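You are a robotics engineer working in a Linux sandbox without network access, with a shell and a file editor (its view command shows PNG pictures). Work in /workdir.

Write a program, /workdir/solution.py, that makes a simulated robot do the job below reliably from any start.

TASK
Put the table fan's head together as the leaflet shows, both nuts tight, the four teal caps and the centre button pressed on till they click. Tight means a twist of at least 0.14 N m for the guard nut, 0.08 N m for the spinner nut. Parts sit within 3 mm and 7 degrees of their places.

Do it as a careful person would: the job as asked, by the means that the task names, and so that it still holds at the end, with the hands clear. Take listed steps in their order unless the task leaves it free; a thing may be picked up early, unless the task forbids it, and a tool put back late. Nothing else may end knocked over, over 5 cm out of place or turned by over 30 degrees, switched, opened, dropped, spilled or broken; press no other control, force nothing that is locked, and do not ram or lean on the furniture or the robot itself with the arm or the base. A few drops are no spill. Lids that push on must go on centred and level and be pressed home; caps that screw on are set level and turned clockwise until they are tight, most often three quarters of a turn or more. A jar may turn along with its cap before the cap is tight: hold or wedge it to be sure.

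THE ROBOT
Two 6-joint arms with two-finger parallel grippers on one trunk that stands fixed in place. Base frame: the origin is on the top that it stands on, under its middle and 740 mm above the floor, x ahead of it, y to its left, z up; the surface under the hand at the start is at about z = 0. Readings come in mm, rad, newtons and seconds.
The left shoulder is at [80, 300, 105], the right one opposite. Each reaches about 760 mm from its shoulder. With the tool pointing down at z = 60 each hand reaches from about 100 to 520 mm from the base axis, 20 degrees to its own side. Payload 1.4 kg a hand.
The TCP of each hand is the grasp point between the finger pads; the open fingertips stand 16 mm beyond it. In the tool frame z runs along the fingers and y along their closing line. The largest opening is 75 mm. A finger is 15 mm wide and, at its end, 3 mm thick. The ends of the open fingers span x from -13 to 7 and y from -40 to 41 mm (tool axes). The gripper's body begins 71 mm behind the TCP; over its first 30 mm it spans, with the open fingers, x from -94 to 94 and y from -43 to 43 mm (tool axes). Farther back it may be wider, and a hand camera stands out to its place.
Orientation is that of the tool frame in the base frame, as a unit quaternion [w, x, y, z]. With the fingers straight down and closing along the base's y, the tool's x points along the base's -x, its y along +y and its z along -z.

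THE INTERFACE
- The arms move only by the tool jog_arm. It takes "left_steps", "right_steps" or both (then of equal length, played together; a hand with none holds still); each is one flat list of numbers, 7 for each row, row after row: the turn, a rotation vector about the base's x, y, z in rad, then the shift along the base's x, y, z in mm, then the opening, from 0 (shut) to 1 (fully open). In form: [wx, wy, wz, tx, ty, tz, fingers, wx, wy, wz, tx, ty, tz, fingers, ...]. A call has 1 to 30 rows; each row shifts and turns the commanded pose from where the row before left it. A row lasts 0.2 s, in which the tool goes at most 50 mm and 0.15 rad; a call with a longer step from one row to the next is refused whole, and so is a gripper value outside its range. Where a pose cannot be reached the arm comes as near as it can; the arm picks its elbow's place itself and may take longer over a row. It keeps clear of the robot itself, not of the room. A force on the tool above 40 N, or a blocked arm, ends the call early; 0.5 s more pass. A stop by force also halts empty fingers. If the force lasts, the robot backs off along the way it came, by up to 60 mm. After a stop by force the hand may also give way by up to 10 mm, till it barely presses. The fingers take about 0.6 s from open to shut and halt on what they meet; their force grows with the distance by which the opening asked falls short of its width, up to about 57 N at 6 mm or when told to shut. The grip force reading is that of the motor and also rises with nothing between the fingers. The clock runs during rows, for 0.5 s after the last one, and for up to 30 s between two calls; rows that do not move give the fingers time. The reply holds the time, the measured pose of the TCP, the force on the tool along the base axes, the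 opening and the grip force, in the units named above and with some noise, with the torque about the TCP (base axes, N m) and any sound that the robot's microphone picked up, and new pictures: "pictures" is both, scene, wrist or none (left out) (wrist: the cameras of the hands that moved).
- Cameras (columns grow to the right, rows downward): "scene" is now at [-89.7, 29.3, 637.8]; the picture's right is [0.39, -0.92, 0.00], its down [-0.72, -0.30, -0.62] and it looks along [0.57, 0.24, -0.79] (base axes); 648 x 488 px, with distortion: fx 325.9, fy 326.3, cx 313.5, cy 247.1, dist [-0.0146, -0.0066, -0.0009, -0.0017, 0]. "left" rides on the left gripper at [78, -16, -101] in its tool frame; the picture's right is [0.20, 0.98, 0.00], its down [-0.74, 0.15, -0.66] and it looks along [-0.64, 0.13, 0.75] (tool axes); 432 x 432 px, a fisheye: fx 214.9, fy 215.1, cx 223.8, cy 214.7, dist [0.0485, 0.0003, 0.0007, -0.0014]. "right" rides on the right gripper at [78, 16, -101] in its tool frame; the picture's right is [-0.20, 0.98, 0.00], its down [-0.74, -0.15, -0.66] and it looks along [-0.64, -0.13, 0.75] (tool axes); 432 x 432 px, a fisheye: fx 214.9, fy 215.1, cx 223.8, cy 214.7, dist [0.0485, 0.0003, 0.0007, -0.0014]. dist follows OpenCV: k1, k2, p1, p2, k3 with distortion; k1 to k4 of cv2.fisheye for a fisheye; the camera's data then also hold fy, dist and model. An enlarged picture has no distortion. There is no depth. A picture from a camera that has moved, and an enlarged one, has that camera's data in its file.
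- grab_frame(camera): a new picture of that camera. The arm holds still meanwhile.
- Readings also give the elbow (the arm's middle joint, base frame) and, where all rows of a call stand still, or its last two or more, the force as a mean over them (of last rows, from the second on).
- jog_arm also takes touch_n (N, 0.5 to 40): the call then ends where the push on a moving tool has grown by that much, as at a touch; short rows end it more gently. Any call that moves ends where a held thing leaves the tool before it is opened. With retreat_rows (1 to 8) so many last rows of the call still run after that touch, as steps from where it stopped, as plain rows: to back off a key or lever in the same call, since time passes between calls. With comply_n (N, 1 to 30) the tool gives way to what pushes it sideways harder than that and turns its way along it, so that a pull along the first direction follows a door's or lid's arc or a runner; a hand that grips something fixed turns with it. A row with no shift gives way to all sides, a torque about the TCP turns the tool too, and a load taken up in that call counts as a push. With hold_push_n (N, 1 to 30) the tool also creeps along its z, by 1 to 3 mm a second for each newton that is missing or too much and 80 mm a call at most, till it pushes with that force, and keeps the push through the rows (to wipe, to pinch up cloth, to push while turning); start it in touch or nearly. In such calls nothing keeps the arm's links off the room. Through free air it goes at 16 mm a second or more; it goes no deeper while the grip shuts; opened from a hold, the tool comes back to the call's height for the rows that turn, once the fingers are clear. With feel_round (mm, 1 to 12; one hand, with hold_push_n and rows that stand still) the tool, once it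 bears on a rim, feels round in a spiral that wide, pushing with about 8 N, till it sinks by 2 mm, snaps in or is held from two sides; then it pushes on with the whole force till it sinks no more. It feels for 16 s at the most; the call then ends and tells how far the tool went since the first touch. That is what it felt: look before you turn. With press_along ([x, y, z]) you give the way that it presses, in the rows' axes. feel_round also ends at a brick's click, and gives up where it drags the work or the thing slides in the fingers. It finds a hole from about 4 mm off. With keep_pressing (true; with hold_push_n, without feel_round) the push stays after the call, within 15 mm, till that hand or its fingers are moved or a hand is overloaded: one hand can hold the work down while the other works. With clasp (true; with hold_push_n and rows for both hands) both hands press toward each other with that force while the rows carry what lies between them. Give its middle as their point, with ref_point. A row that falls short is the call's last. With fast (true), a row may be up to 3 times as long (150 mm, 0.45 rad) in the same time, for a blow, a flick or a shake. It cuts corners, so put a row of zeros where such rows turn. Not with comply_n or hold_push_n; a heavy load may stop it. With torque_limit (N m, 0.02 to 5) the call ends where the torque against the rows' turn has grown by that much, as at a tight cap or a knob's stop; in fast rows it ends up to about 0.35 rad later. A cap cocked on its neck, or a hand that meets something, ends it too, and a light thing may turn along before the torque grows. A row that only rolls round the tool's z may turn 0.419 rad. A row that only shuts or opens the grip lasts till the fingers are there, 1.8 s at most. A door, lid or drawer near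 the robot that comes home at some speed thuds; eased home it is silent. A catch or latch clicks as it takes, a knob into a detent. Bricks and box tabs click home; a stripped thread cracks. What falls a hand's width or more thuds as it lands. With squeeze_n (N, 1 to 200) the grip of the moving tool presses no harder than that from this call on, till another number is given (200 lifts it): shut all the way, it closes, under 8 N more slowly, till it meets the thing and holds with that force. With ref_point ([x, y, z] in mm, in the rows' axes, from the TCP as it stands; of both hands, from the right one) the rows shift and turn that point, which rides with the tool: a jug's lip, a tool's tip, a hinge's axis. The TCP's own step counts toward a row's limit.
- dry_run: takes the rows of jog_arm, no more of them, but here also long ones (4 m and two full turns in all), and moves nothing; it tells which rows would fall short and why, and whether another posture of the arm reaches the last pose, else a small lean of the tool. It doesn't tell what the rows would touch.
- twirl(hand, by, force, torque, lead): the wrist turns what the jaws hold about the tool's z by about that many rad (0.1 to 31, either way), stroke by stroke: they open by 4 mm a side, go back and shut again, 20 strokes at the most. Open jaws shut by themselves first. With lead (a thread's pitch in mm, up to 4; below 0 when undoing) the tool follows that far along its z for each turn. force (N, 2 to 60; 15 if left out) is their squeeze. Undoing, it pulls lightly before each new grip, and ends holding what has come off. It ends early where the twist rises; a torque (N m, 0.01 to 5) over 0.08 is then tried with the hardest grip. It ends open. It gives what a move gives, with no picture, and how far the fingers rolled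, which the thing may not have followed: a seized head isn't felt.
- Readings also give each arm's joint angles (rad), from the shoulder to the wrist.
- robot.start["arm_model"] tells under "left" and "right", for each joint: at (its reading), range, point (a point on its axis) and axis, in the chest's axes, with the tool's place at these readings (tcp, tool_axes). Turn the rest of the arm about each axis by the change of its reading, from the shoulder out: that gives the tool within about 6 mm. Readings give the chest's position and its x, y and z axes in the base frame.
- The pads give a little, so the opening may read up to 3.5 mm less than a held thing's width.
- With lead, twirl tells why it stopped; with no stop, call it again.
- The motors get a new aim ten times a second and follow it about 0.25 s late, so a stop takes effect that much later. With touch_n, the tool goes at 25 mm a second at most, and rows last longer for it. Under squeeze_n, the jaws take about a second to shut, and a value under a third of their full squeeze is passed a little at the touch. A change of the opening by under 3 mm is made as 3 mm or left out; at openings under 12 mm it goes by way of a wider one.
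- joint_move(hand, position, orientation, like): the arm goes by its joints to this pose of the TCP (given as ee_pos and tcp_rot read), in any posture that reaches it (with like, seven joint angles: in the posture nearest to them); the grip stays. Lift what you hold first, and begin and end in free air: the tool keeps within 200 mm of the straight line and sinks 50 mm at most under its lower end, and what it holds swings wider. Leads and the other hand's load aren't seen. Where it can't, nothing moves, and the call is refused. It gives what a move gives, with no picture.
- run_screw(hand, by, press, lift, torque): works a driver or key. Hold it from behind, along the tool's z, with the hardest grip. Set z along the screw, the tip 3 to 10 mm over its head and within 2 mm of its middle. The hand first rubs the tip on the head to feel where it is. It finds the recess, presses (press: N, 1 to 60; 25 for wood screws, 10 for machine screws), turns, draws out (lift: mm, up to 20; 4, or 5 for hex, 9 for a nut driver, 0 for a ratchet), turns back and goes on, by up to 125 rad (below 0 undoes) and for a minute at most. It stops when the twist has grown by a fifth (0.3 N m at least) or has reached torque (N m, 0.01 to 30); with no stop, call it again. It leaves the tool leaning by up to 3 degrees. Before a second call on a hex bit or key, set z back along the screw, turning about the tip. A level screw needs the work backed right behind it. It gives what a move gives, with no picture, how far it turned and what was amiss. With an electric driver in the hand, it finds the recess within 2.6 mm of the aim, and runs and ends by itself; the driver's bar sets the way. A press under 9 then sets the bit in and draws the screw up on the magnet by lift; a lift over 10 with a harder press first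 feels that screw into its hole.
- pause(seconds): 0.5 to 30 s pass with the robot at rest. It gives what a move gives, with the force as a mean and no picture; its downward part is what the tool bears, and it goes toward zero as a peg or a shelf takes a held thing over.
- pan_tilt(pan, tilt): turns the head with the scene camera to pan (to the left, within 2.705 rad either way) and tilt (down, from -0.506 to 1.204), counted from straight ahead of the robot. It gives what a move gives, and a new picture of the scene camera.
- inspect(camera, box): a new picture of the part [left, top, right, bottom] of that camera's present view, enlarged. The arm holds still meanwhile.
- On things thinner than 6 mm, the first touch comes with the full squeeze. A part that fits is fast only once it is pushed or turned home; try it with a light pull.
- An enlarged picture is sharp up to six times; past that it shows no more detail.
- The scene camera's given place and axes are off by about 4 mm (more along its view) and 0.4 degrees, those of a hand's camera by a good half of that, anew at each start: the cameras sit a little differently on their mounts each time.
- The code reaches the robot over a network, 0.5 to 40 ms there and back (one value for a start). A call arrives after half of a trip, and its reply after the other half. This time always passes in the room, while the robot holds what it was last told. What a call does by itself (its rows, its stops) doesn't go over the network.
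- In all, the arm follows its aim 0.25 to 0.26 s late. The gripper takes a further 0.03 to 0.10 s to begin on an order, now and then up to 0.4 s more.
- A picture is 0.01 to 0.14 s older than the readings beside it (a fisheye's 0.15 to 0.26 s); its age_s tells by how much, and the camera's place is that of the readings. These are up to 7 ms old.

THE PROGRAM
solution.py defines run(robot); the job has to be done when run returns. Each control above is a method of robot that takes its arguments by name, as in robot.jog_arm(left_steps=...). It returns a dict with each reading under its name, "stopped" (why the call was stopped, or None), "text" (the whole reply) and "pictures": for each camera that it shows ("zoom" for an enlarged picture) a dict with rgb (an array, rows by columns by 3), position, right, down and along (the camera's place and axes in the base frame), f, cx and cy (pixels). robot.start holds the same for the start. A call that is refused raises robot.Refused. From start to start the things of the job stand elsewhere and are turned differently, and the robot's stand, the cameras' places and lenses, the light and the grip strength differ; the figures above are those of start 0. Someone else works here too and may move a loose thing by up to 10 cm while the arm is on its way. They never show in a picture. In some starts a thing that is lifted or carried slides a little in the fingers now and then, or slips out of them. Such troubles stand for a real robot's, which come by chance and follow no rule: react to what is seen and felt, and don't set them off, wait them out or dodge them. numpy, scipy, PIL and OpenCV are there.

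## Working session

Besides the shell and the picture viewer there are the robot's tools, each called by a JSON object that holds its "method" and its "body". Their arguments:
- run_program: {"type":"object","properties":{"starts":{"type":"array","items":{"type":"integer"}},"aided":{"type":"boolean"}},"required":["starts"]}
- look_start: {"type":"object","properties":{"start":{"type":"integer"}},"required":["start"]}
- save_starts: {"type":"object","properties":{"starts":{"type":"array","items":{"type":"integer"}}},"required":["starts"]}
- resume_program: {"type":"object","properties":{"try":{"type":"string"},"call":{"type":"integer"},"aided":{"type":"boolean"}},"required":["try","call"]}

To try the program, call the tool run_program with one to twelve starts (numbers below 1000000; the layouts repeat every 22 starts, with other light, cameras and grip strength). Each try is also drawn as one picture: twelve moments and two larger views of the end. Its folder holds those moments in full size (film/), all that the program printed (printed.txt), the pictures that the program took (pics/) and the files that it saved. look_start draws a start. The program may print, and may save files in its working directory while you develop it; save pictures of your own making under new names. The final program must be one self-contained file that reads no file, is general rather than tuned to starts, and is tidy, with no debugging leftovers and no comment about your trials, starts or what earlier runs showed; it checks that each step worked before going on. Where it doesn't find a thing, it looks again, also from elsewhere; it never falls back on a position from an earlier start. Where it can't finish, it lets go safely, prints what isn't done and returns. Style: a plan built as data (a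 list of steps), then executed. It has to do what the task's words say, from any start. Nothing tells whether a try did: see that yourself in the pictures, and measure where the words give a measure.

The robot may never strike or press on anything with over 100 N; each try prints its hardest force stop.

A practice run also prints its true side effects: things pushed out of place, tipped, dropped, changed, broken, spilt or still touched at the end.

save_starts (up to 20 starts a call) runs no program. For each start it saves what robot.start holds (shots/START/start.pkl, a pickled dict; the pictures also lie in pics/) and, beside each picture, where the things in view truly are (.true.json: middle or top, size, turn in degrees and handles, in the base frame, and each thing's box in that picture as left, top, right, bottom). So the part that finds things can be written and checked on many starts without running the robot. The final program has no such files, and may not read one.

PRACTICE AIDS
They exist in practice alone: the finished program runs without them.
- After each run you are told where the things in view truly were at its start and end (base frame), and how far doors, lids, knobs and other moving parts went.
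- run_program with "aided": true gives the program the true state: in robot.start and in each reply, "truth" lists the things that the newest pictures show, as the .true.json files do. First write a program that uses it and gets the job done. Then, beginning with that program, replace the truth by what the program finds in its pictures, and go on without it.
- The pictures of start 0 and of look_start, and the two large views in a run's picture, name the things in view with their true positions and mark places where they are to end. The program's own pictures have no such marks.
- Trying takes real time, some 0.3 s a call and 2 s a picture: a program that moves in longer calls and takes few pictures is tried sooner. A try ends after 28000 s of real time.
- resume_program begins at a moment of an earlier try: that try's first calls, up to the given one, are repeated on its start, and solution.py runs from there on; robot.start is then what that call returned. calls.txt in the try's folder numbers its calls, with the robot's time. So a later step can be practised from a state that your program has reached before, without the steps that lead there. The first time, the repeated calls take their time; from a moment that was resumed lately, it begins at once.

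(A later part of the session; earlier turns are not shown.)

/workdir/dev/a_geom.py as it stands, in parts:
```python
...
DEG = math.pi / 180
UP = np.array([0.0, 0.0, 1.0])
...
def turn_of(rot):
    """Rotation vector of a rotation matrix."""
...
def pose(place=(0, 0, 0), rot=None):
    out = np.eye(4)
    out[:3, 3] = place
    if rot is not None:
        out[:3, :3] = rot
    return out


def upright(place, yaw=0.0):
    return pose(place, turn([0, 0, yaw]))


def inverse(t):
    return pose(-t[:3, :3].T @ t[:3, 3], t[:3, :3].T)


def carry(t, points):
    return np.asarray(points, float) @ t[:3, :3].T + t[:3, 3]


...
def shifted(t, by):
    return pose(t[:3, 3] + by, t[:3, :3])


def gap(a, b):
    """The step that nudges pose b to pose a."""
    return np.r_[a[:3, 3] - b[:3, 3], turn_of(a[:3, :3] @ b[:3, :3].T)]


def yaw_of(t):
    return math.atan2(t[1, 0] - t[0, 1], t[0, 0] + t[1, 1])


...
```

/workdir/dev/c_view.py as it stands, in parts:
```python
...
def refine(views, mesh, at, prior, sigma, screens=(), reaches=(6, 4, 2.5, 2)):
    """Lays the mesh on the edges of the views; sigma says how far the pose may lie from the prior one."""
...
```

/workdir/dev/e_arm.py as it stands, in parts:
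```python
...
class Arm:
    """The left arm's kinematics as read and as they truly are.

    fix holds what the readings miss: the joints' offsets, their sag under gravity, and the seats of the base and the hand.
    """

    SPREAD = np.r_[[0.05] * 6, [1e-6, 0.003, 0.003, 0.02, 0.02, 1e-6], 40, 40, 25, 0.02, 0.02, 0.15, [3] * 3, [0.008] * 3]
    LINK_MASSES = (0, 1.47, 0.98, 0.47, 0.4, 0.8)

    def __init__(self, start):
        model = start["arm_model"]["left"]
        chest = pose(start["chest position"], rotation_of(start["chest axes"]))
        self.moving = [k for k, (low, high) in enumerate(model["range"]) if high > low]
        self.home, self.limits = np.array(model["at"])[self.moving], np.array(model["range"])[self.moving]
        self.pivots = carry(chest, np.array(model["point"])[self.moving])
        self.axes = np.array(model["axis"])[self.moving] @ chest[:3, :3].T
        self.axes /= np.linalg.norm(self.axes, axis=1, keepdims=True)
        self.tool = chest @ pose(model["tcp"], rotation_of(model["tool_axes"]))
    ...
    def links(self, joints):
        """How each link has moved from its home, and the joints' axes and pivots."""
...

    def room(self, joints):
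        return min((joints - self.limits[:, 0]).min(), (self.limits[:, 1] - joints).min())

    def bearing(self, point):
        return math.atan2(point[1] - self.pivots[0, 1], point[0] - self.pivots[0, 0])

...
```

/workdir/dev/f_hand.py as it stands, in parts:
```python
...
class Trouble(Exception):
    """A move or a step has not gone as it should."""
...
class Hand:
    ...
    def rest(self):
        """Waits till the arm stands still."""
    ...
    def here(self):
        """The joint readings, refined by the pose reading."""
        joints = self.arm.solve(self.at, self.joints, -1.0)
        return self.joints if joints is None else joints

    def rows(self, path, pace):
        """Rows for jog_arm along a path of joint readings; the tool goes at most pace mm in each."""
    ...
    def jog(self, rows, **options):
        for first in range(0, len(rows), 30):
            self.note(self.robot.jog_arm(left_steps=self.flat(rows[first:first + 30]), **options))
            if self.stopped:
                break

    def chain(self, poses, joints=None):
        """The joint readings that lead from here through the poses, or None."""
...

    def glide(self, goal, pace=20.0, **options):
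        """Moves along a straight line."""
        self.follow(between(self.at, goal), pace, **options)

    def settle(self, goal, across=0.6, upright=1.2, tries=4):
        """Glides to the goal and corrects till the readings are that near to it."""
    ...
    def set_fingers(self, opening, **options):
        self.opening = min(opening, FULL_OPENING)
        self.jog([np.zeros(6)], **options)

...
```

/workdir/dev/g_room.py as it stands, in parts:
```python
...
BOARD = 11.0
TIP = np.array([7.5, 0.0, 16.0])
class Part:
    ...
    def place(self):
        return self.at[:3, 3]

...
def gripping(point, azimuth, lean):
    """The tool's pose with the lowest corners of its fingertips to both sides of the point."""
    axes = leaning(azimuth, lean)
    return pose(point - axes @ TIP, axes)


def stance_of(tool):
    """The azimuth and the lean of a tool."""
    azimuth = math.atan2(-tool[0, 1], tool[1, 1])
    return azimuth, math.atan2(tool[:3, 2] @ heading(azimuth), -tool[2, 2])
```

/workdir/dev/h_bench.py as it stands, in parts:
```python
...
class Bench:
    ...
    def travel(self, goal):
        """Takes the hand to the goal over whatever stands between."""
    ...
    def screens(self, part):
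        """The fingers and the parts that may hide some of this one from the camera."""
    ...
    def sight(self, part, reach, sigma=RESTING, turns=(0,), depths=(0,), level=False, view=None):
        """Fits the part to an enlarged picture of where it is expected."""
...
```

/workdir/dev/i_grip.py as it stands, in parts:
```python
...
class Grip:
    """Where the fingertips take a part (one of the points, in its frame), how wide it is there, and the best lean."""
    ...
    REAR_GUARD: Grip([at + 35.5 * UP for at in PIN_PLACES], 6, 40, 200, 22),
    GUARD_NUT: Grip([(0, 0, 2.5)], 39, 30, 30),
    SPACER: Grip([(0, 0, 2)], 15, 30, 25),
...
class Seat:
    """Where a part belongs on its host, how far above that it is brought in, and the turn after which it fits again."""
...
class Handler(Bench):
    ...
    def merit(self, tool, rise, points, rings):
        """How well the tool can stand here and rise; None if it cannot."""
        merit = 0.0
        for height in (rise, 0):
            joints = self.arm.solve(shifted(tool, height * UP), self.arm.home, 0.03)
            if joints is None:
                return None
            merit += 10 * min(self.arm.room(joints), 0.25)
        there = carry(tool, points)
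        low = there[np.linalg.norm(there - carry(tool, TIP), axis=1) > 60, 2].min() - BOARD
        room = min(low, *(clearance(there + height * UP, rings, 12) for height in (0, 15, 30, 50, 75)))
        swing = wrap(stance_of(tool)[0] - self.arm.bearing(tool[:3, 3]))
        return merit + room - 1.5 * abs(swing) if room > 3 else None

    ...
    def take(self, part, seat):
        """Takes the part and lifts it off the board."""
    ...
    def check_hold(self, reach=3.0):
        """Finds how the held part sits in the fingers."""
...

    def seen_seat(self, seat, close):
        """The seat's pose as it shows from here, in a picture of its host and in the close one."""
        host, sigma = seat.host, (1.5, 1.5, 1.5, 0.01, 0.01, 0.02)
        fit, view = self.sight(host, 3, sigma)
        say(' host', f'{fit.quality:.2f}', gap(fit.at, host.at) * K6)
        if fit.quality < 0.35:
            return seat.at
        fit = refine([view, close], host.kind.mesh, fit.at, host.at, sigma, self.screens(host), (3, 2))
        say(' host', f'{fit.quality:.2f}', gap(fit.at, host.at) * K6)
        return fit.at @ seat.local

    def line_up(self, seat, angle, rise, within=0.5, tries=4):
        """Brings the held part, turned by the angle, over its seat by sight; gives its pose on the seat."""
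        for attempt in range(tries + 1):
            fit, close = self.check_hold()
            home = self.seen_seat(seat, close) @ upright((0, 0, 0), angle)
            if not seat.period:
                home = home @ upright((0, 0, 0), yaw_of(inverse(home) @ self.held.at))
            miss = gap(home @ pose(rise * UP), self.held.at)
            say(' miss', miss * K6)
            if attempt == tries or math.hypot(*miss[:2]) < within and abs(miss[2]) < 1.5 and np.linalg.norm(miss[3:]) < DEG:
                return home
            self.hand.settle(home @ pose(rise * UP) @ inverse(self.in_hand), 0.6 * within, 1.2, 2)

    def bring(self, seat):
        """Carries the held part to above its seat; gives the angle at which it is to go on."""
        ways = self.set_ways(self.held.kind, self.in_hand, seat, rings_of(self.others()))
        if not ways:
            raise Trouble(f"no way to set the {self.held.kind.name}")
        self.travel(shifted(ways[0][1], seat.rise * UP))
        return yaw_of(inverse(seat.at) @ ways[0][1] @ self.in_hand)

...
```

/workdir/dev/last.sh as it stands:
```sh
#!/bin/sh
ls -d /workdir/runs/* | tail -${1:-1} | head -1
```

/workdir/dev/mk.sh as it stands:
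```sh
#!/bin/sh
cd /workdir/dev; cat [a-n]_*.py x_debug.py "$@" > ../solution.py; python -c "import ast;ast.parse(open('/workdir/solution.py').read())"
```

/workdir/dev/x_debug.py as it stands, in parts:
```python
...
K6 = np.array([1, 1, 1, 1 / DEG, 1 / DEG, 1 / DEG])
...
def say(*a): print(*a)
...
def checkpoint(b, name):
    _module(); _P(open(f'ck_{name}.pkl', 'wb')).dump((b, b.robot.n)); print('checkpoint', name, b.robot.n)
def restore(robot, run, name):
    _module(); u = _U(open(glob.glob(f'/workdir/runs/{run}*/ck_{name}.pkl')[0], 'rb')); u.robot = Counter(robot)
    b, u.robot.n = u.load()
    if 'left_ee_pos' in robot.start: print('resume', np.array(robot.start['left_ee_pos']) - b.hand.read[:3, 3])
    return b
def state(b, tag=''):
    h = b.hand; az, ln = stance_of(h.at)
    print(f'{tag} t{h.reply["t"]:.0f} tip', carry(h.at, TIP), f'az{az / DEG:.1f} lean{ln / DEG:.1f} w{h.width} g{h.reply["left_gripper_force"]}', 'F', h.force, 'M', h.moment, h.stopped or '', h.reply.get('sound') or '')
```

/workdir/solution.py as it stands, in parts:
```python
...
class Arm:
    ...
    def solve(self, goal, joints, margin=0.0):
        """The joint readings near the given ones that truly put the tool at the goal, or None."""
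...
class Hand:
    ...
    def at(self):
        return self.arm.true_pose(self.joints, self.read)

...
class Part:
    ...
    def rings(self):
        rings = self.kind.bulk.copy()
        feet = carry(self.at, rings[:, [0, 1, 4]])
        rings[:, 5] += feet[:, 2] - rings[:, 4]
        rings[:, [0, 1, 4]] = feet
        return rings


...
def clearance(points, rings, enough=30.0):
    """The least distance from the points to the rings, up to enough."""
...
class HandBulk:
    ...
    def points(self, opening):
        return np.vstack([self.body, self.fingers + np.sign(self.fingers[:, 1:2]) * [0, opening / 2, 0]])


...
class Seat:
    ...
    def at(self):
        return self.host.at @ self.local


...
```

{"method": "resume_program", "body": {"try": "014_start0", "call": 203, "aided": true}}

```text
start 0: the program ran to its end; ended at 246 s after 130 calls; force stops 0; side effects: none; picture: runs/016_start0/film.png
truly, at the start (base frame, mm): rear guard middle [775.0, 83.0, 35.0], turned -180.0 degrees; shaft spacer middle [535.0, 260.0, 24.0], turned -180.0 degrees; fan propeller middle [642.0, 231.0, 21.0], turned 180.0 degrees; front guard middle [221.0, 73.0, 32.0], turned 77.0 degrees; guard nut middle [490.0, 205.0, 17.0], turned 180.0 degrees; spinner nut middle [357.0, 158.0, 20.0], turned -179.0 degrees; guard cap middle [386.0, 199.0, 18.0], turned -38.0 degrees; guard cap middle [357.0, 261.0, 18.0], turned -67.0 degrees; guard cap middle [420.0, 123.0, 18.0], turned 45.0 degrees; guard cap middle [345.0, 224.0, 18.0], turned 142.0 degrees; centre button middle [228.0, 245.0, 18.0], turned 93.0 degrees; fan job board middle [510.0, 145.0, 21.0], turned 180.0 degrees; fan head leaflet middle [500.0, -171.0, 133.0], turned 177.0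 degrees; fan housing middle [510.0, 100.0, 69.0], turned 180.0 degrees
truly, at the end (base frame, mm): rear guard middle [510.0, 100.0, 97.0], turned 180.0 degrees; shaft spacer middle [535.0, 260.0, 24.0], turned 180.0 degrees; fan propeller middle [642.0, 231.0, 21.0], turned 180.0 degrees; front guard middle [221.0, 73.0, 32.0], turned 77.0 degrees; guard nut middle [441.0, 260.0, 17.0], turned -173.0 degrees; spinner nut middle [357.0, 158.0, 20.0], turned -179.0 degrees; guard cap middle [386.0, 199.0, 18.0], turned -38.0 degrees; guard cap middle [357.0, 261.0, 18.0], turned -67.0 degrees; guard cap middle [420.0, 123.0, 18.0], turned 45.0 degrees; guard cap middle [345.0, 224.0, 18.0], turned 142.0 degrees; centre button middle [228.0, 245.0, 18.0], turned 93.0 degrees; fan housing middle [510.0, 100.0, 69.0], turned 180.0 degrees; fan job board middle [510.0, 145.0, 21.0], turned 180.0 degrees; fan head leaflet middle [500.0, -171.0, 133.0], turned 177.0 degrees
.30 -2.80] dq [ 0 10 -9  9  1  2] true-read [-1.14 -0.68 -0.91] cam [78.09 -16.03 -99.38]
y- cmd [-0.00 2.80 0.00] first [-0.10 -3.10 -3.80] read-cmd [0.10 -2.80 -3.90] dq [ 0 10 -6  5  1  2] true-read [-0.92 -0.66 -0.68] cam [78.12 -15.77 -99.45]
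y- cmd [-0.00 2.10 0.00] first [-0.10 -3.10 -3.90] read-cmd [-0.10 -2.60 -3.80] dq [ 2 10 -6  5  1  2] true-read [-0.62 0.02 -0.70] cam [78.16 -15.74 -99.49]
y- cmd [-0.00 1.40 0.00] first [-0.30 -1.90 -4.30] read-cmd [-0.10 -2.00 -4.40] dq [2 8 0 2 1 2] true-read [-0.93 0.10 -0.63] cam [78.11 -15.99 -99.73]
y- cmd [-0.00 0.70 0.00] first [-0.20 -1.80 -4.20] read-cmd [-0.20 -1.80 -4.10] dq [ 4  8 -2  3  1  2] true-read [-0.75 0.51 -0.56] cam [77.92 -15.86 -99.50]
y- cmd [-0.00 -0.00 0.00] first [0.50 -1.50 -1.70] read-cmd [0.50 -1.60 -1.60] dq [  4  10 -11   5   1   2] true-read [-0.53 0.69 -0.71] cam [78.09 -15.39 -99.40]
z+ cmd [-0.00 -0.00 0.70] first [0.70 -2.00 0.50] read-cmd [0.70 -2.00 0.60] dq [  4  10 -21  10   1   4] true-read [-0.48 0.84 -0.48] cam [78.04 -15.38 -99.54]
z+ cmd [-0.00 -0.00 1.40] first [0.70 -1.80 1.00] read-cmd [0.70 -1.80 1.10] dq [  4  10 -27  16   1   2] true-read [-0.54 0.67 -0.53] cam [78.04 -15.52 -99.20]
z+ cmd [-0.00 -0.00 2.10] first [0.70 -1.80 0.40] read-cmd [0.70 -1.80 0.40] dq [  4  10 -27  16   1   2] true-read [-0.50 0.60 -0.54] cam [78.01 -15.61 -99.18]
z+ cmd [-0.00 -0.00 2.80] first [0.80 -1.70 1.30] read-cmd [0.80 -1.70 1.30] dq [  4  10 -34  21   1   2] true-read [-0.54 0.46 -0.59] cam [78.13 -15.51 -99.49]
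z+ cmd [-0.00 -0.00 3.50] first [1.60 -1.40 0.60] read-cmd [1.50 -1.50 0.80] dq [  2  15 -41  24   1   2] true-read [-0.65 0.03 -0.46] cam [77.96 -15.32 -99.39]
z- cmd [-0.00 -0.00 2.80] first [1.50 -1.70 1.40] read-cmd [1.50 -1.70 1.40] dq [  2  15 -41  24   1   2] true-read [-0.66 0.17 -0.41] cam [77.97 -15.56 -99.50]
z- cmd [-0.00 -0.00 2.10] first [1.10 -1.10 -0.70] read-cmd [1.10 -1.10 -0.80] dq [  2  14 -30  19   1   2] true-read [-0.83 -0.25 -0.49] cam [78.05 -15.37 -99.52]
z- cmd [-0.00 -0.00 1.40] first [1.00 -1.50 -0.90] read-cmd [1.00 -1.40 -1.00] dq [  2  14 -27  16   1   2] true-read [-0.55 -0.04 -0.57] cam [78.04 -15.55 -99.47]
z- cmd [-0.00 -0.00 0.70] first [1.10 -1.40 -1.70] read-cmd [1.00 -1.40 -1.80] dq [  2  14 -21  12   1   2] true-read [-0.68 0.18 -0.42] cam [77.88 -15.88 -99.52]
z- cmd [-0.00 -0.00 -0.00] first [0.90 -1.60 -1.20] read-cmd [0.90 -1.60 -1.20] dq [  4  14 -20  10   1   2] true-read [-0.57 0.14 -0.86] cam [78.27 -15.65 -98.99]
```

```bash
cd /workdir/runs/016_start0; cat printed.txt | sed 's/first \[[^]]*\]//' | cut -c1-150 | head -32
```

```text
resume [0.00 0.40 0.30]
zero cmd [0.00 0.00 0.00]  read-cmd [0.00 0.00 0.00] dq [0 0 0 0 0 0] true-read [-0.26 0.76 -0.65] cam [78.12 -15.42 -99.37]
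zero cmd [0.00 0.00 0.00]  read-cmd [0.00 -0.10 0.00] dq [0 0 0 0 0 0] true-read [-0.23 0.80 -0.68] cam [78.12 -15.42 -99.37]
zero cmd [0.00 0.00 0.00]  read-cmd [0.00 -0.20 0.00] dq [0 0 0 0 0 0] true-read [-0.24 0.82 -0.62] cam [78.16 -15.32 -99.39]
zero cmd [0.00 0.00 0.00]  read-cmd [0.10 -0.20 0.00] dq [ 0  1 -2  0  0  0] true-read [-0.34 0.76 -0.58] cam [78.20 -15.46 -99.42]
same cmd [0.00 0.00 0.00]  read-cmd [0.50 -0.90 -3.30] dq [  2  15 -14  10   1   4] true-read [-0.46 0.84 -0.80] cam [78.11 -15.66 -99.23]
same cmd [0.00 0.00 0.00]  read-cmd [1.30 -0.70 -2.20] dq [  2  17 -23  14   1   2] true-read [-0.64 0.39 -0.60] cam [78.09 -16.04 -99.49]
same cmd [0.00 0.00 0.00]  read-cmd [1.70 -1.20 -4.50] dq [  2  24 -25  14   1   2] true-read [-0.41 0.60 -0.76] cam [77.91 -15.71 -99.42]
same cmd [0.00 0.00 0.00]  read-cmd [2.00 -1.10 -2.40] dq [  0  21 -25  14   1   2] true-read [-0.23 0.75 -1.04] cam [78.48 -15.70 -99.21]
same cmd [0.00 0.00 0.00]  read-cmd [-0.10 -0.40 -4.90] dq [  2  15 -13  10   1   2] true-read [-0.33 0.65 -0.66] cam [78.09 -15.83 -99.65]
same cmd [0.00 0.00 0.00]  read-cmd [1.10 -1.00 -2.70] dq [  2  17 -20  10   1   2] true-read [-0.29 0.76 -0.73] cam [77.77 -15.78 -99.41]
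x+ cmd [0.70 0.00 0.00]  read-cmd [0.40 -1.10 -2.60] dq [  2  17 -20  10   1   2] true-read [-0.29 0.80 -0.81] cam [77.86 -15.69 -99.34]
x+ cmd [1.40 0.00 0.00]  read-cmd [0.50 -2.20 -0.50] dq [  4  17 -27  12   1   2] true-read [-0.39 0.89 -0.53] cam [78.15 -15.57 -99.59]
x+ cmd [2.10 0.00 0.00]  read-cmd [0.80 -2.50 0.80] dq [  4  21 -35  14   1   2] true-read [-0.39 0.58 -0.27] cam [77.63 -15.78 -99.66]
x+ cmd [2.80 0.00 0.00]  read-cmd [0.30 -2.20 0.20] dq [  2  22 -37  14   1   2] true-read [-0.39 0.28 -0.50] cam [77.72 -15.40 -99.49]
x+ cmd [3.50 0.00 0.00]  read-cmd [-0.40 -2.30 0.20] dq [  2  22 -37  14   1   2] true-read [-0.39 0.35 -0.42] cam [77.76 -15.31 -99.51]
x- cmd [2.80 0.00 0.00]  read-cmd [0.30 -2.30 0.30] dq [  2  22 -37  14   1   2] true-read [-0.38 0.27 -0.50] cam [77.83 -15.64 -99.44]
x- cmd [2.10 0.00 0.00]  read-cmd [1.00 -2.30 0.30] dq [  2  22 -37  14   1   2] true-read [-0.38 0.23 -0.51] cam [77.83 -15.64 -99.44]
x- cmd [1.40 0.00 0.00]  read-cmd [1.60 -1.90 -0.30] dq [  2  21 -34  14   1   2] true-read [-0.70 0.13 -0.50] cam [77.90 -15.30 -99.71]
x- cmd [0.70 0.00 0.00]  read-cmd [1.50 -1.80 -1.80] dq [  2  21 -28  14   1   2] true-read [-0.68 0.21 -0.52] cam [78.27 -15.58 -99.50]
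x- cmd [-0.00 0.00 0.00]  read-cmd [0.90 -1.20 -3.00] dq [  2  15 -16  10   1   2] true-read [-0.68 0.18 -0.69] cam [78.11 -15.62 -99.49]
y+ cmd [-0.00 0.70 0.00]  read-cmd [0.90 -2.00 -3.00] dq [  2  15 -16  10   1   2] true-read [-0.73 0.22 -0.66] cam [78.23 -15.57 -99.56]
y+ cmd [-0.00 1.40 0.00]  read-cmd [0.70 -2.60 -2.30] dq [  2  14 -16  10   1   2] true-read [-0.72 0.23 -0.88] cam [78.45 -15.40 -99.34]
y+ cmd [-0.00 2.10 0.00]  read-cmd [1.10 -2.40 -2.50] dq [  0  14 -14  10   1   2] true-read [-1.16 -0.61 -0.63] cam [78.16 -15.84 -99.42]
y+ cmd [-0.00 2.80 0.00]  read-cmd [1.10 -3.00 -2.50] dq [  0  14 -14  10   1   2] true-read [-1.15 -0.71 -0.66] cam [78.13 -15.94 -99.40]
y+ cmd [-0.00 3.50 0.00]  read-cmd [0.30 -3.30 -2.80] dq [ 0 10 -9  9  1  2] true-read [-1.14 -0.68 -0.91] cam [78.09 -16.03 -99.38]
y- cmd [-0.00 2.80 0.00]  read-cmd [0.10 -2.80 -3.90] dq [ 0 10 -6  5  1  2] true-read [-0.92 -0.66 -0.68] cam [78.12 -15.77 -99.45]
y- cmd [-0.00 2.10 0.00]  read-cmd [-0.10 -2.60 -3.80] dq [ 2 10 -6  5  1  2] true-read [-0.62 0.02 -0.70] cam [78.16 -15.74 -99.49]
y- cmd [-0.00 1.40 0.00]  read-cmd [-0.10 -2.00 -4.40] dq [2 8 0 2 1 2] true-read [-0.93 0.10 -0.63] cam [78.11 -15.99 -99.73]
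y- cmd [-0.00 0.70 0.00]  read-cmd [-0.20 -1.80 -4.10] dq [ 4  8 -2  3  1  2] true-read [-0.75 0.51 -0.56] cam [77.92 -15.86 -99.50]
y- cmd [-0.00 -0.00 0.00]  read-cmd [0.50 -1.60 -1.60] dq [  4  10 -11   5   1   2] true-read [-0.53 0.69 -0.71] cam [78.09 -15.39 -99.40]
z+ cmd [-0.00 -0.00 0.70]  read-cmd [0.70 -2.00 0.60] dq [  4  10 -21  10   1   4] true-read [-0.48 0.84 -0.48] cam [78.04 -15.38 -99.54]
```

```bash
cd /workdir/dev; cat > x3.py <<'E'
def run(robot):
    b = restore(robot, '014', 'rear_done'); h = b.hand; robot = b.robot; arm = b.arm
    print(arm.limits.T)
    log = []
    for point, swing, lean in (((600, 330, BOARD), 0, 35), ((500, 290, BOARD), 35, 30)):
        point = np.array(point, float); point[1] = min(point[1], 300)
        tool = gripping(point + 8 * UP, arm.bearing(point) + swing * DEG, lean * DEG)
        h.opening = 10; b.travel(tool); h.set_fingers(0); h.settle(tool); h.glide(shifted(tool, -9 * UP), 2); h.rest(); state(b, 'touch')
        q0 = h.here(); qc = q0.copy(); r0 = h.read
        _, axes, pivots = arm.links(q0); tip = carry(h.read, TIP)
        J = np.cross(axes, (tip - pivots) / 1000)
        K = np.array([120, 120, 120, 30, 30, 30.])
        for F in [(0, 0, -4), (0, 0, -8), (0, 0, -12), (0, 0, -16), (0, 0, -20), (0, 3, -20), (0, -3, -20), (3, 0, -20), (-3, 0, -20), (0, 0, -20), (0, 0, -10), (0, 0, 0)]:
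            q = q0 + J @ np.array(F) / K
            h.jog(h.rows([qc, q], 5.0) + [np.zeros(6)] * 4); qc = q
            _, a2, p2 = arm.links(h.joints); Fm = np.array(h.reply['left_mean force'])
            tau = np.cross(a2, (h.read[:3, 3] - p2) / 1000) @ Fm + a2 @ h.moment
            print(F, 'moved', carry(h.read, TIP) - tip, turn_of(h.read[:3, :3] @ r0[:3, :3].T) / DEG, 'F', Fm, 'dq', np.rint((qc - h.joints) * 1000).astype(int), 'tau', -tau, h.stopped or '')
            log.append((qc - h.joints, -tau))
            if h.stopped: break
        h.glide(shifted(h.at, 30 * UP))
    dq, tau = map(np.array, zip(*log))
    for k in range(6): print(k, np.polyfit(dq[:, k], tau[:, k], 1))
E
sh mk.sh x3.py
```

```text
(no output)
```

{"method": "resume_program", "body": {"try": "014_start0", "call": 203, "aided": true}}

```text
start 0: the program ran to its end; ended at 230 s after 43 calls; force stops 0; side effects: none; picture: runs/017_start0/film.png
truly, at the start (base frame, mm): rear guard middle [775.0, 83.0, 35.0], turned -180.0 degrees; shaft spacer middle [535.0, 260.0, 24.0], turned -180.0 degrees; fan propeller middle [642.0, 231.0, 21.0], turned 180.0 degrees; front guard middle [221.0, 73.0, 32.0], turned 77.0 degrees; guard nut middle [490.0, 205.0, 17.0], turned 180.0 degrees; spinner nut middle [357.0, 158.0, 20.0], turned -179.0 degrees; guard cap middle [386.0, 199.0, 18.0], turned -38.0 degrees; guard cap middle [357.0, 261.0, 18.0], turned -67.0 degrees; guard cap middle [420.0, 123.0, 18.0], turned 45.0 degrees; guard cap middle [345.0, 224.0, 18.0], turned 142.0 degrees; centre button middle [228.0, 245.0, 18.0], turned 93.0 degrees; fan job board middle [510.0, 145.0, 21.0], turned 180.0 degrees; fan head leaflet middle [500.0, -171.0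, 133.0], turned 177.0 degrees; fan housing middle [510.0, 100.0, 69.0], turned 180.0 degrees
truly, at the end (base frame, mm): rear guard middle [510.0, 100.0, 97.0], turned 180.0 degrees; shaft spacer middle [535.0, 260.0, 24.0], turned 180.0 degrees; fan propeller middle [642.0, 231.0, 21.0], turned 180.0 degrees; front guard middle [221.0, 73.0, 32.0], turned 77.0 degrees; guard nut middle [441.0, 260.0, 17.0], turned -173.0 degrees; spinner nut middle [357.0, 158.0, 20.0], turned -179.0 degrees; guard cap middle [386.0, 199.0, 18.0], turned -38.0 degrees; guard cap middle [357.0, 261.0, 18.0], turned -67.0 degrees; guard cap middle [420.0, 123.0, 18.0], turned 45.0 degrees; guard cap middle [345.0, 224.0, 18.0], turned 142.0 degrees; centre button middle [228.0, 245.0, 18.0], turned 93.0 degrees; fan job board middle [510.0, 145.0, 21.0], turned 180.0 degrees; fan housing middle [510.0, 100.0, 69.0], turned 180.0 degrees; fan head leaflet middle [500.0, -171.0, 133.0], turned 177.0 degrees
.25 -0.11 0.06] 
(-3, 0, -20) moved [-1.10 -0.35 -3.80] [0.05 -0.01 0.62] F [-3.28 0.16 16.23] dq [ -2  89  52 108 -12  -9] tau [0.09 8.14 4.70 0.93 -0.12 0.01] 
(0, 0, -20) moved [-1.05 -1.15 -3.62] [0.05 0.46 0.62] F [-4.63 0.11 15.10] dq [ -4  81  57  70 -13 -10] tau [0.07 7.48 3.95 0.52 -0.12 0.00] 
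(0, 0, -10) moved [0.10 -0.11 -1.70] [0.19 -0.01 0.54] F [-2.32 -0.09 9.08] dq [ -2  43  24  43 -10  -8] tau [-0.08 4.51 2.49 0.40 -0.02 0.02] 
(0, 0, 0) moved [0.97 -0.45 0.13] [0.08 -0.59 0.50] F [0.17 0.24 1.64] dq [ -2   4 -12  17  -9  -8] tau [0.16 0.85 0.60 0.19 -0.07 -0.01] 
touch t204 tip [500.45 289.11 13.20] az33.6 lean30.3 w0.0 g44.0 F [1.10 0.20 0.70] M [-0.03 -0.03 -0.03]  
(0, 0, -4) moved [-0.18 0.91 -0.30] [0.02 0.23 0.15] F [-1.35 -0.12 3.22] dq [ 3 12 11  7 -5  0] tau [-0.09 1.29 0.59 -0.07 -0.08 0.04] 
(0, 0, -8) moved [-0.38 0.51 -0.70] [0.02 0.23 0.15] F [-0.87 -0.12 4.82] dq [  1  26  20  17 -11   0] tau [-0.13 1.93 1.17 0.09 -0.09 0.08] 
(0, 0, -12) moved [-0.72 -0.00 -1.29] [0.30 0.05 0.22] F [-0.47 0.02 9.10] dq [ -3  40  26  28 -19  -4] tau [-0.02 3.73 2.56 0.43 -0.27 0.05] 
(0, 0, -16) moved [-1.03 0.01 -1.69] [0.35 0.10 -0.02] F [-1.58 0.13 11.04] dq [ -3  54  35  40 -24  -1] tau [0.05 4.47 2.81 0.31 -0.36 0.05] 
(0, 0, -20) moved [-1.20 0.93 -2.19] [0.41 -0.03 0.35] F [-1.77 -0.18 13.92] dq [ -3  71  38  56 -30  -3] tau [-0.07 5.63 3.61 0.44 -0.42 0.05] 
(0, 3, -20) moved [-1.26 2.13 -2.29] [0.72 0.18 0.34] F [-1.31 -1.89 13.60] dq [-12  68  45  52 -16  -4] tau [-0.84 5.59 3.74 0.60 -0.10 -0.03] 
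(0, -3, -20) moved [-1.18 -1.73 -2.59] [0.56 0.28 -0.06] F [-1.42 1.17 12.80] dq [  3  63  48  40 -50   3] tau [0.47 5.24 3.37 0.44 -0.60 0.12] 
(3, 0, -20) moved [-0.94 0.54 -1.99] [0.77 0.42 0.39] F [-2.65 -0.30 13.09] dq [ -5  59  44  15 -37  -3] tau [-0.17 5.25 3.09 0.19 -0.37 0.08] 
(-3, 0, -20) moved [-1.46 0.54 -2.49] [0.75 0.19 0.23] F [-0.97 -0.48 14.02] dq [ -4  70  52  74 -36  -6] tau [-0.21 5.79 3.95 0.68 -0.36 0.01] 
(0, 0, -20) moved [-1.08 1.04 -2.19] [0.79 0.57 0.15] F [-2.20 -0.44 13.36] dq [ -3  61  56  36 -35   1] tau [-0.19 5.45 3.37 0.35 -0.35 0.02] 
(0, 0, -10) moved [-0.55 0.75 -1.09] [0.82 0.47 0.14] F [-1.28 0.08 6.47] dq [ -4  27  33  13 -25  -2] tau [0.02 2.62 1.55 0.11 -0.23 0.05] 
(0, 0, 0) moved [0.13 0.45 0.01] [0.48 0.22 0.29] F [-0.75 -0.17 -0.27] dq [ -3  -4   6  -9 -11  -4] tau [-0.11 -0.15 -0.29 -0.17 0.04 0.03] 
0 [70.15 0.18]
1 [87.76 0.30]
2 [60.74 0.71]
3 [8.88 -0.00]
4 [12.49 0.04]
5 [4.88 0.06]
```

```bash
cd /workdir; cat $(sh dev/last.sh)/printed.txt | head -20
```

```text
resume [0.20 0.20 0.00]
[[-2.58 -1.54 0.03 -1.54 0.03 -2.06]
 [3.02 2.06 3.05 1.54 3.11 2.06]]
touch t167 tip [600.78 299.67 12.51] az0.0 lean35.3 w0.0 g41.5 F [-1.00 0.00 2.00] M [0.01 0.02 -0.02]  
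(0, 0, -4) moved [0.34 -0.20 -0.57] [0.26 -0.48 0.32] F [-1.74 0.25 5.02] dq [-2 22 -2 31 -9 -5] tau [0.13 2.49 1.28 0.16 -0.09 0.03] 
(0, 0, -8) moved [-0.17 -0.34 -1.49] [0.11 -0.12 0.40] F [-1.45 0.30 7.83] dq [ -2  36  13  40 -10  -7] tau [0.17 3.93 2.30 0.46 -0.11 0.03] 
(0, 0, -12) moved [-0.25 -0.14 -2.21] [0.11 0.14 0.40] F [-2.25 0.12 10.34] dq [-2 47 34 45 -8 -7] tau [0.06 5.18 2.95 0.54 -0.05 0.01] 
(0, 0, -16) moved [-0.61 -0.91 -2.82] [0.19 0.35 0.55] F [-3.80 0.55 13.45] dq [ -4  64  47  56 -11 -10] tau [0.27 6.65 3.57 0.49 -0.19 0.07] 
(0, 0, -20) moved [-1.01 -0.85 -3.62] [0.08 0.36 0.51] F [-4.84 -0.10 16.20] dq [ -2  82  53  73 -12 -10] tau [-0.08 7.97 4.22 0.53 -0.03 0.01] 
(0, 3, -20) moved [-0.88 2.31 -3.51] [-0.10 0.24 0.69] F [-4.12 -1.26 16.30] dq [ -9  82  52  78  13 -12] tau [-0.72 8.11 4.48 0.73 0.21 -0.03] 
(0, -3, -20) moved [-0.89 -2.74 -3.73] [-0.18 0.61 0.19] F [-4.07 1.73 15.75] dq [  9  79  60  66 -24  -4] tau [0.91 7.79 4.26 0.63 -0.33 0.08] 
(3, 0, -20) moved [-0.58 -0.71 -3.51] [0.19 0.24 0.54] F [-5.67 0.15 15.09] dq [ -4  80  48  51 -13 -10] tau [0.03 7.35 3.62 0.25 -0.11 0.06] 
(-3, 0, -20) moved [-1.10 -0.35 -3.80] [0.05 -0.01 0.62] F [-3.28 0.16 16.23] dq [ -2  89  52 108 -12  -9] tau [0.09 8.14 4.70 0.93 -0.12 0.01] 
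(0, 0, -20) moved [-1.05 -1.15 -3.62] [0.05 0.46 0.62] F [-4.63 0.11 15.10] dq [ -4  81  57  70 -13 -10] tau [0.07 7.48 3.95 0.52 -0.12 0.00] 
(0, 0, -10) moved [0.10 -0.11 -1.70] [0.19 -0.01 0.54] F [-2.32 -0.09 9.08] dq [ -2  43  24  43 -10  -8] tau [-0.08 4.51 2.49 0.40 -0.02 0.02] 
(0, 0, 0) moved [0.97 -0.45 0.13] [0.08 -0.59 0.50] F [0.17 0.24 1.64] dq [ -2   4 -12  17  -9  -8] tau [0.16 0.85 0.60 0.19 -0.07 -0.01] 
touch t204 tip [500.45 289.11 13.20] az33.6 lean30.3 w0.0 g44.0 F [1.10 0.20 0.70] M [-0.03 -0.03 -0.03]  
(0, 0, -4) moved [-0.18 0.91 -0.30] [0.02 0.23 0.15] F [-1.35 -0.12 3.22] dq [ 3 12 11  7 -5  0] tau [-0.09 1.29 0.59 -0.07 -0.08 0.04] 
(0, 0, -8) moved [-0.38 0.51 -0.70] [0.02 0.23 0.15] F [-0.87 -0.12 4.82] dq [  1  26  20  17 -11   0] tau [-0.13 1.93 1.17 0.09 -0.09 0.08] 
(0, 0, -12) moved [-0.72 -0.00 -1.29] [0.30 0.05 0.22] F [-0.47 0.02 9.10] dq [ -3  40  26  28 -19  -4] tau [-0.02 3.73 2.56 0.43 -0.27 0.05] 
```

```bash
cd /workdir/dev; python - <<'E'
s=open('e_arm.py').read()
s=s.replace("""    LINK_MASSES = (0, 1.47, 0.98, 0.47, 0.4, 0.8)
""","""    LINK_MASSES = (0, 1.47, 0.98, 0.47, 0.4, 0.8)
    STIFFNESS = np.array([75, 75, 68, 9.6, 9.6, 9.6])
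""")
s=s.replace("""    def room(self, joints):""","""    def strain(self, joints, point, force):
        \"\"\"How far the joints' aims must lie beyond them for the tool to push with the force (N) at its point.\"\"\"
        links, axes, pivots = self.links(joints)
        return np.cross(axes, (carry(links[5] @ self.tool, point) - pivots) / 1000) @ force / self.STIFFNESS

    def room(self, joints):""")
open('e_arm.py','w').write(s)
s=open('f_hand.py').read()
s=s.replace("""    def glide(self, goal""","""    def bear(self, poses, pushes, pace=6.0, **options):
        \"\"\"Goes through the poses while pushing down with the forces, which build up from none and are then let off.\"\"\"
        path = self.chain(poses)
        if path is None:
            raise Trouble("a pose is out of reach")
        aims = [joints + self.arm.strain(joints, TIP, -push * UP) for joints, push in zip(path[1:], pushes)]
        self.jog(self.rows([path[0], *aims], pace), **options)
        self.eased = self.rows([aims[-1], path[-1]], 10.0)

    def ease(self):
        self.jog(self.eased)

    def glide(self, goal""")
open('f_hand.py','w').write(s)
s=open('i_grip.py').read()
a=s.index("    def seen_seat"); e=s.index("    def bring")
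s=s[:a]+'''    def seen_seat(self, seat, close):
        """The seat's pose as it shows from here, in a picture of its host and in the close one."""
        host, sigma = seat.host, (1.5, 1.5, 1.5, 0.01, 0.01, 0.02)
        fit, view = self.sight(host, 3, sigma)
        if fit.quality < 0.35:
            return seat.at
        fit = refine([view, close], host.kind.mesh, fit.at, host.at, sigma, self.screens(host), (3, 2))
        say(' host', f'{fit.quality:.2f}', gap(fit.at, host.at) * K6)
        return fit.at @ seat.local

    def line_up(self, seat, angle, rise, within=0.7, tries=4):
        """Brings the held part, turned by the angle, over its seat by sight; gives its pose on the seat."""
        for attempt in range(tries + 1):
            fit, close = self.check_hold()
            home = self.seen_seat(seat, close) @ upright((0, 0, 0), angle)
            if not seat.period:
                home = home @ upright((0, 0, 0), yaw_of(inverse(home) @ self.held.at))
            miss = gap(home @ pose(rise * UP), self.held.at)
            say(' miss', miss * K6)
            if attempt == tries or math.hypot(*miss[:2]) < within and abs(miss[2]) < 2.5 and np.linalg.norm(miss[3:]) < 1.5 * DEG:
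                return home
            self.hand.settle(home @ pose(rise * UP) @ inverse(self.in_hand), 0.6 * within, 2.0, 3)

'''+s[e:]
open('i_grip.py','w').write(s)
E
cat > x3.py <<'E'
def about(tool, point, angle):
    return pose(point) @ upright((0, 0, 0), angle) @ pose(-point) @ tool
def run(robot):
    b = restore(robot, '014', 'rear_done'); h = b.hand; robot = b.robot; arm = b.arm
    P = {p.kind.name: p for p in b.parts}; H = P['housing']; G = P['rear guard']; N = P['guard nut']
    seat = Seat(H, 65 * UP, 58)
    b.take(N, seat)
    tool = seat.at @ inverse(b.in_hand); a = arm.bearing(H.place) - stance_of(tool)[0] + 45 * DEG
    b.travel(seat.at @ upright(58 * UP, a) @ inverse(b.in_hand))
    home = b.line_up(seat, a, 58, 3.0); h.glide(shifted(h.at, -38 * UP), 8); home = b.line_up(seat, a, 17)
    checkpoint(b, 'nut_hover')
    down = home @ pose(12 * UP) @ inverse(b.in_hand)
    h.bear([down, down], [0, 4], 3); h.rest(); state(b, 'down'); b.line_up(seat, a, 0, tries=0)
    h.ease(); state(b, 'eased')
    checkpoint(b, 'nut_down')
    axis = N.place.copy()
    for k in range(4):
        t0 = h.at
        h.bear([about(t0, axis, -j * 5 * DEG) for j in range(6)], [4] * 6, 10); h.rest(); state(b, 'turned'); b.line_up(seat, a, 0, tries=0); h.ease()
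    checkpoint(b, 'nut_turned')
E
sh mk.sh x3.py
```

```text
(no output)
```

{"method": "resume_program", "body": {"try": "014_start0", "call": 203, "aided": true}}

```text
start 0: the program crashed; ended at 159 s after 0 calls; force stops 0; side effects: none; picture: runs/018_start0/film.png
truly, at the start (base frame, mm): rear guard middle [775.0, 83.0, 35.0], turned -180.0 degrees; shaft spacer middle [535.0, 260.0, 24.0], turned -180.0 degrees; fan propeller middle [642.0, 231.0, 21.0], turned 180.0 degrees; front guard middle [221.0, 73.0, 32.0], turned 77.0 degrees; guard nut middle [490.0, 205.0, 17.0], turned 180.0 degrees; spinner nut middle [357.0, 158.0, 20.0], turned -179.0 degrees; guard cap middle [386.0, 199.0, 18.0], turned -38.0 degrees; guard cap middle [357.0, 261.0, 18.0], turned -67.0 degrees; guard cap middle [420.0, 123.0, 18.0], turned 45.0 degrees; guard cap middle [345.0, 224.0, 18.0], turned 142.0 degrees; centre button middle [228.0, 245.0, 18.0], turned 93.0 degrees; fan job board middle [510.0, 145.0, 21.0], turned 180.0 degrees; fan head leaflet middle [500.0, -171.0, 133.0], turned 177.0 degrees; fan housing middle [510.0, 100.0, 69.0], turned 180.0 degrees
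truly, at the end (base frame, mm): rear guard middle [510.0, 100.0, 97.0], turned 180.0 degrees; shaft spacer middle [535.0, 260.0, 24.0], turned 180.0 degrees; fan propeller middle [642.0, 231.0, 21.0], turned 180.0 degrees; front guard middle [221.0, 73.0, 32.0], turned 77.0 degrees; guard nut middle [441.0, 260.0, 17.0], turned -173.0 degrees; spinner nut middle [357.0, 158.0, 20.0], turned -179.0 degrees; guard cap middle [386.0, 199.0, 18.0], turned -38.0 degrees; guard cap middle [357.0, 261.0, 18.0], turned -67.0 degrees; guard cap middle [420.0, 123.0, 18.0], turned 45.0 degrees; guard cap middle [345.0, 224.0, 18.0], turned 142.0 degrees; centre button middle [228.0, 245.0, 18.0], turned 93.0 degrees; fan housing middle [510.0, 100.0, 69.0], turned 180.0 degrees; fan job board middle [510.0, 145.0, 21.0], turned 180.0 degrees; fan head leaflet middle [500.0, -171.0, 133.0], turned 177.0 degrees
resume [0.20 0.20 0.00]
Traceback (most recent call last):
  File "solution.py", line 1193, in run
    b.take(N, seat)
    ~~~~~~^^^^^^^^^
  File "solution.py", line 1067, in take
    raise Trouble(f"no way to take the {part.kind.name}")
<run_path>.Trouble: no way to take the guard nut
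```

```bash
cd /workdir; cat $(sh dev/last.sh)/printed.txt | head -30; ls $(sh dev/last.sh)/dbg | tail -1
```

```text
resume [0.20 0.20 0.00]
Traceback (most recent call last):
  File "solution.py", line 1193, in run
    b.take(N, seat)
    ~~~~~~^^^^^^^^^
  File "solution.py", line 1067, in take
    raise Trouble(f"no way to take the {part.kind.name}")
<run_path>.Trouble: no way to take the guard nutls: cannot access '/workdir/runs/018_start0/dbg': No such file or directory
```

```bash
cd /workdir/dev; cat > /tmp/a.py <<'E'
exec(open('/workdir/solution.py').read())
class R: 
    start={}; Refused=Exception
b=restore(R(),'014','rear_done'); arm=b.arm
P = {p.kind.name: p for p in b.parts}; H = P['housing']; G = P['rear guard']; N = P['guard nut']
print(G.at[:3,3], H.place)
for z in (78.5,80.5):
  for lean in (20,25,30,35,40):
    out=[]
    for sw in range(-75,76,15):
        tool=gripping(np.r_[H.place[:2],z],arm.bearing(H.place)+sw*DEG,lean*DEG)
        j=arm.solve(tool,arm.home,0.03); j2=arm.solve(shifted(tool,58*UP),arm.home,0.03)
        pts=carry(tool,b.bulk.points(53))
        out.append(f"{'-' if j is None else 'o'}{'-' if j2 is None else 'o'}{clearance(pts,G.rings()[:3]):.0f}/{clearance(pts,G.rings()[3:]):.0f}/{clearance(pts,H.rings()):.0f}")
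    print(z,lean,*out)
E
python /tmp/a.py
```

```text
[509.53 99.61 73.89] [510.00 100.00 11.00]
78.5 20 --1/30/6 o-1/30/6 o-1/30/6 o-1/30/6 o-1/30/6 o-1/30/6 o-1/30/6 o-1/30/6 o-1/30/6 --1/30/6 --1/30/6
78.5 25 --1/30/6 o-1/30/6 o-1/30/6 oo1/30/6 oo1/30/6 oo1/30/6 oo1/30/6 oo1/30/6 o-1/30/6 o-1/30/6 --1/30/6
78.5 30 --1/28/6 o-1/28/6 oo1/28/6 oo1/28/6 oo1/28/6 oo1/28/6 oo1/28/6 oo1/28/6 oo1/28/6 o-1/28/6 --1/28/6
78.5 35 --1/24/6 oo1/24/6 oo1/24/6 oo1/24/6 oo1/24/6 oo1/24/6 oo1/25/6 oo1/25/6 oo1/25/6 o-1/25/6 --1/25/6
78.5 40 o-1/20/6 oo1/20/6 oo1/20/6 oo1/20/6 oo1/21/6 oo1/21/6 oo1/21/6 oo1/21/6 oo1/21/6 oo1/21/6 o-1/21/6
80.5 20 --3/30/8 --3/30/8 o-3/30/8 o-3/30/8 o-3/30/8 o-3/30/8 o-3/30/8 o-3/30/8 o-3/30/8 --3/30/8 --3/30/8
80.5 25 --3/30/8 o-3/30/8 o-3/30/8 oo3/30/8 oo3/30/8 oo3/30/8 oo3/30/8 oo3/30/8 o-3/30/8 o-3/30/8 --3/30/8
80.5 30 --3/29/8 o-3/29/8 oo3/29/8 oo3/29/8 oo3/29/8 oo3/29/8 oo3/29/8 oo3/29/8 oo3/29/8 o-3/29/8 --3/29/8
80.5 35 --3/26/8 oo3/26/8 oo3/26/8 oo3/26/8 oo3/26/8 oo3/26/8 oo3/26/8 oo3/26/8 oo3/26/8 o-3/26/8 --3/26/8
80.5 40 o-3/22/8 oo3/22/8 oo3/22/8 oo3/22/8 oo3/22/8 oo3/22/8 oo3/22/8 oo3/22/8 oo3/22/8 oo3/22/8 --3/22/8
```

```bash
cd /workdir/dev; python - <<'E'
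s=open('i_grip.py').read()
s=s.replace("""        there = carry(tool, points)
        low =""","""        there, rings = carry(tool, points), rings[rings[:, 5] > carry(tool, TIP)[2] - 1]
        low =""")
s=s.replace("GUARD_NUT: Grip([(0, 0, 2.5)]","GUARD_NUT: Grip([(0, 0, 3.5)]")
open('i_grip.py','w').write(s)
s=open('x3.py').read()
s=s.replace("    seat = Seat(H, 65 * UP, 58)\n","    G.at = H.at @ upright(62 * UP, yaw_of(inverse(H.at) @ G.at)); seat = Seat(H, 65 * UP, 58)\n")
open('x3.py','w').write(s)
E
sh mk.sh x3.py
```

```text
(no output)
```

{"method": "resume_program", "body": {"try": "014_start0", "call": 203, "aided": true}}

```text
start 0: the program ran to its end; ended at 225 s after 77 calls; force stops 0; side effects: fan lock nut is still touched; picture: runs/019_start0/film.png
truly, at the start (base frame, mm): rear guard middle [775.0, 83.0, 35.0], turned -180.0 degrees; shaft spacer middle [535.0, 260.0, 24.0], turned -180.0 degrees; fan propeller middle [642.0, 231.0, 21.0], turned 180.0 degrees; front guard middle [221.0, 73.0, 32.0], turned 77.0 degrees; guard nut middle [490.0, 205.0, 17.0], turned 180.0 degrees; spinner nut middle [357.0, 158.0, 20.0], turned -179.0 degrees; guard cap middle [386.0, 199.0, 18.0], turned -38.0 degrees; guard cap middle [357.0, 261.0, 18.0], turned -67.0 degrees; guard cap middle [420.0, 123.0, 18.0], turned 45.0 degrees; guard cap middle [345.0, 224.0, 18.0], turned 142.0 degrees; centre button middle [228.0, 245.0, 18.0], turned 93.0 degrees; fan job board middle [510.0, 145.0, 21.0], turned 180.0 degrees; fan head leaflet middle [500.0, -171.0, 133.0], turned 177.0 degrees; fan housing middle [510.0, 100.0, 69.0], turned 180.0 degrees
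truly, at the end (base frame, mm): rear guard middle [510.0, 100.0, 97.0], turned 180.0 degrees; shaft spacer middle [535.0, 260.0, 24.0], turned 180.0 degrees; fan propeller middle [642.0, 231.0, 21.0], turned 180.0 degrees; front guard middle [221.0, 73.0, 32.0], turned 77.0 degrees; guard nut middle [510.0, 100.0, 88.0], turned 114.0 degrees; spinner nut middle [357.0, 158.0, 20.0], turned -179.0 degrees; guard cap middle [386.0, 199.0, 18.0], turned -38.0 degrees; guard cap middle [357.0, 261.0, 18.0], turned -67.0 degrees; guard cap middle [420.0, 123.0, 18.0], turned 45.0 degrees; guard cap middle [345.0, 224.0, 18.0], turned 142.0 degrees; centre button middle [228.0, 245.0, 18.0], turned 93.0 degrees; fan housing middle [510.0, 100.0, 69.0], turned 180.0 degrees; fan job board middle [510.0, 145.0, 21.0], turned 180.0 degrees; fan head leaflet middle [500.0, -171.0, 133.0], turned 177.0 degrees
46 -0.52 0.90 0.03 -0.04 -0.04]
 seen 0.43 [0.32 -0.48 -0.21 0.10 -0.45 -0.10]
 down t171 tip [440.77 261.40 15.35] az-5.3 lean29.9 w52.6 g0.1 F [-0.30 -0.40 0.00] M [-0.01 0.02 -0.03]  
 shut t173 tip [440.80 261.86 14.77] az-5.3 lean30.0 w37.8 g27.9 F [-0.30 0.50 0.00] M [0.00 0.02 0.01]  
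 lifted t174 tip [438.96 261.30 25.47] az-5.4 lean29.7 w37.8 g28.2 F [-0.50 -1.00 -1.10] M [0.05 0.05 0.05]  
 held 0.45 [0.35 0.78 0.45 0.34 -0.84 0.57]
 held 0.50 [-0.37 -0.24 -0.04 -0.34 0.52 0.01]
 host 0.54 [0.19 1.07 0.64 -0.18 -0.03 0.01]
 miss [0.20 0.32 -1.30 0.19 -0.49 0.00]
 held 0.45 [-0.04 0.00 0.06 0.30 -0.14 0.08]
 host 0.53 [0.08 1.67 1.11 -0.23 0.12 0.07]
 miss [-1.06 1.66 -0.46 -0.49 -0.77 0.00]
 held 0.39 [-0.01 0.04 0.20 0.33 -0.38 0.34]
 host 0.53 [0.07 2.06 1.04 -0.32 0.33 0.18]
 miss [0.30 0.79 -0.85 -0.35 0.78 -0.00]
 held 0.41 [-0.12 -0.09 0.01 -0.13 0.10 0.16]
 host 0.51 [0.18 2.45 0.46 -0.10 0.09 0.18]
 miss [-0.35 0.84 -1.45 0.46 -0.17 -0.00]
 held 0.42 [0.24 0.15 -0.18 0.12 0.04 0.05]
 host 0.56 [-0.16 1.79 0.66 -0.20 0.27 0.26]
 miss [-0.44 -0.41 1.47 -0.08 -0.11 0.00]
checkpoint nut_hover 252
down t202 tip [509.04 101.38 84.06] az21.1 lean28.4 w37.8 g28.4 F [-0.90 0.10 2.90] M [-0.17 -0.25 -0.03]  
 held 0.42 [0.00 0.00 -0.11 0.26 -0.54 -0.27]
 host 0.63 [-0.52 2.01 -0.09 0.04 0.04 0.21]
 miss [0.45 0.15 -5.84 -0.23 -0.31 -0.00]
eased t204 tip [509.68 102.34 84.66] az21.2 lean28.6 w37.8 g27.8 F [-0.20 0.10 -2.10] M [0.01 0.03 0.00]  
checkpoint nut_down 257
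turned t209 tip [509.28 101.55 84.05] az-3.4 lean28.4 w37.8 g28.3 F [0.70 -0.40 2.70] M [0.05 -0.06 0.01]  
 held 0.44 [0.25 -0.02 0.15 -0.32 -0.71 -0.02]
 host 0.63 [0.32 1.88 -0.20 0.02 -0.04 0.14]
 miss [0.54 -0.04 -6.09 -0.01 0.42 0.00]
turned t214 tip [509.32 101.46 83.83] az-28.5 lean28.6 w37.8 g28.0 F [0.30 -0.60 2.80] M [-0.08 -0.02 -0.01]  
 held 0.44 [-0.08 -0.10 0.02 -0.24 0.18 -0.39]
 host 0.67 [0.45 1.27 -0.44 -0.05 -0.10 0.01]
 miss [0.53 -0.15 -6.13 0.46 0.30 0.00]
turned t219 tip [509.16 100.46 83.73] az-54.0 lean28.8 w37.8 g28.2 F [-1.00 -1.10 2.80] M [-0.04 0.05 0.02]  
 held 0.48 [0.68 -0.44 -0.36 0.02 -0.20 0.50]
 host 0.62 [-0.34 -0.01 -0.35 -0.09 0.16 0.03]
 miss [-0.46 0.26 -5.60 0.72 0.61 -0.00]
turned t224 tip [508.90 100.15 83.71] az-78.9 lean28.7 w37.8 g27.9 F [-0.40 -1.60 1.90] M [0.01 -0.05 0.05]  
 held 0.46 [0.28 -0.35 -0.32 0.04 -0.55 0.91]
 host 0.64 [-0.55 -0.92 -0.36 -0.26 -0.04 0.13]
 miss [-0.52 0.64 -5.26 0.53 0.45 -0.00]
checkpoint nut_turned 280
```

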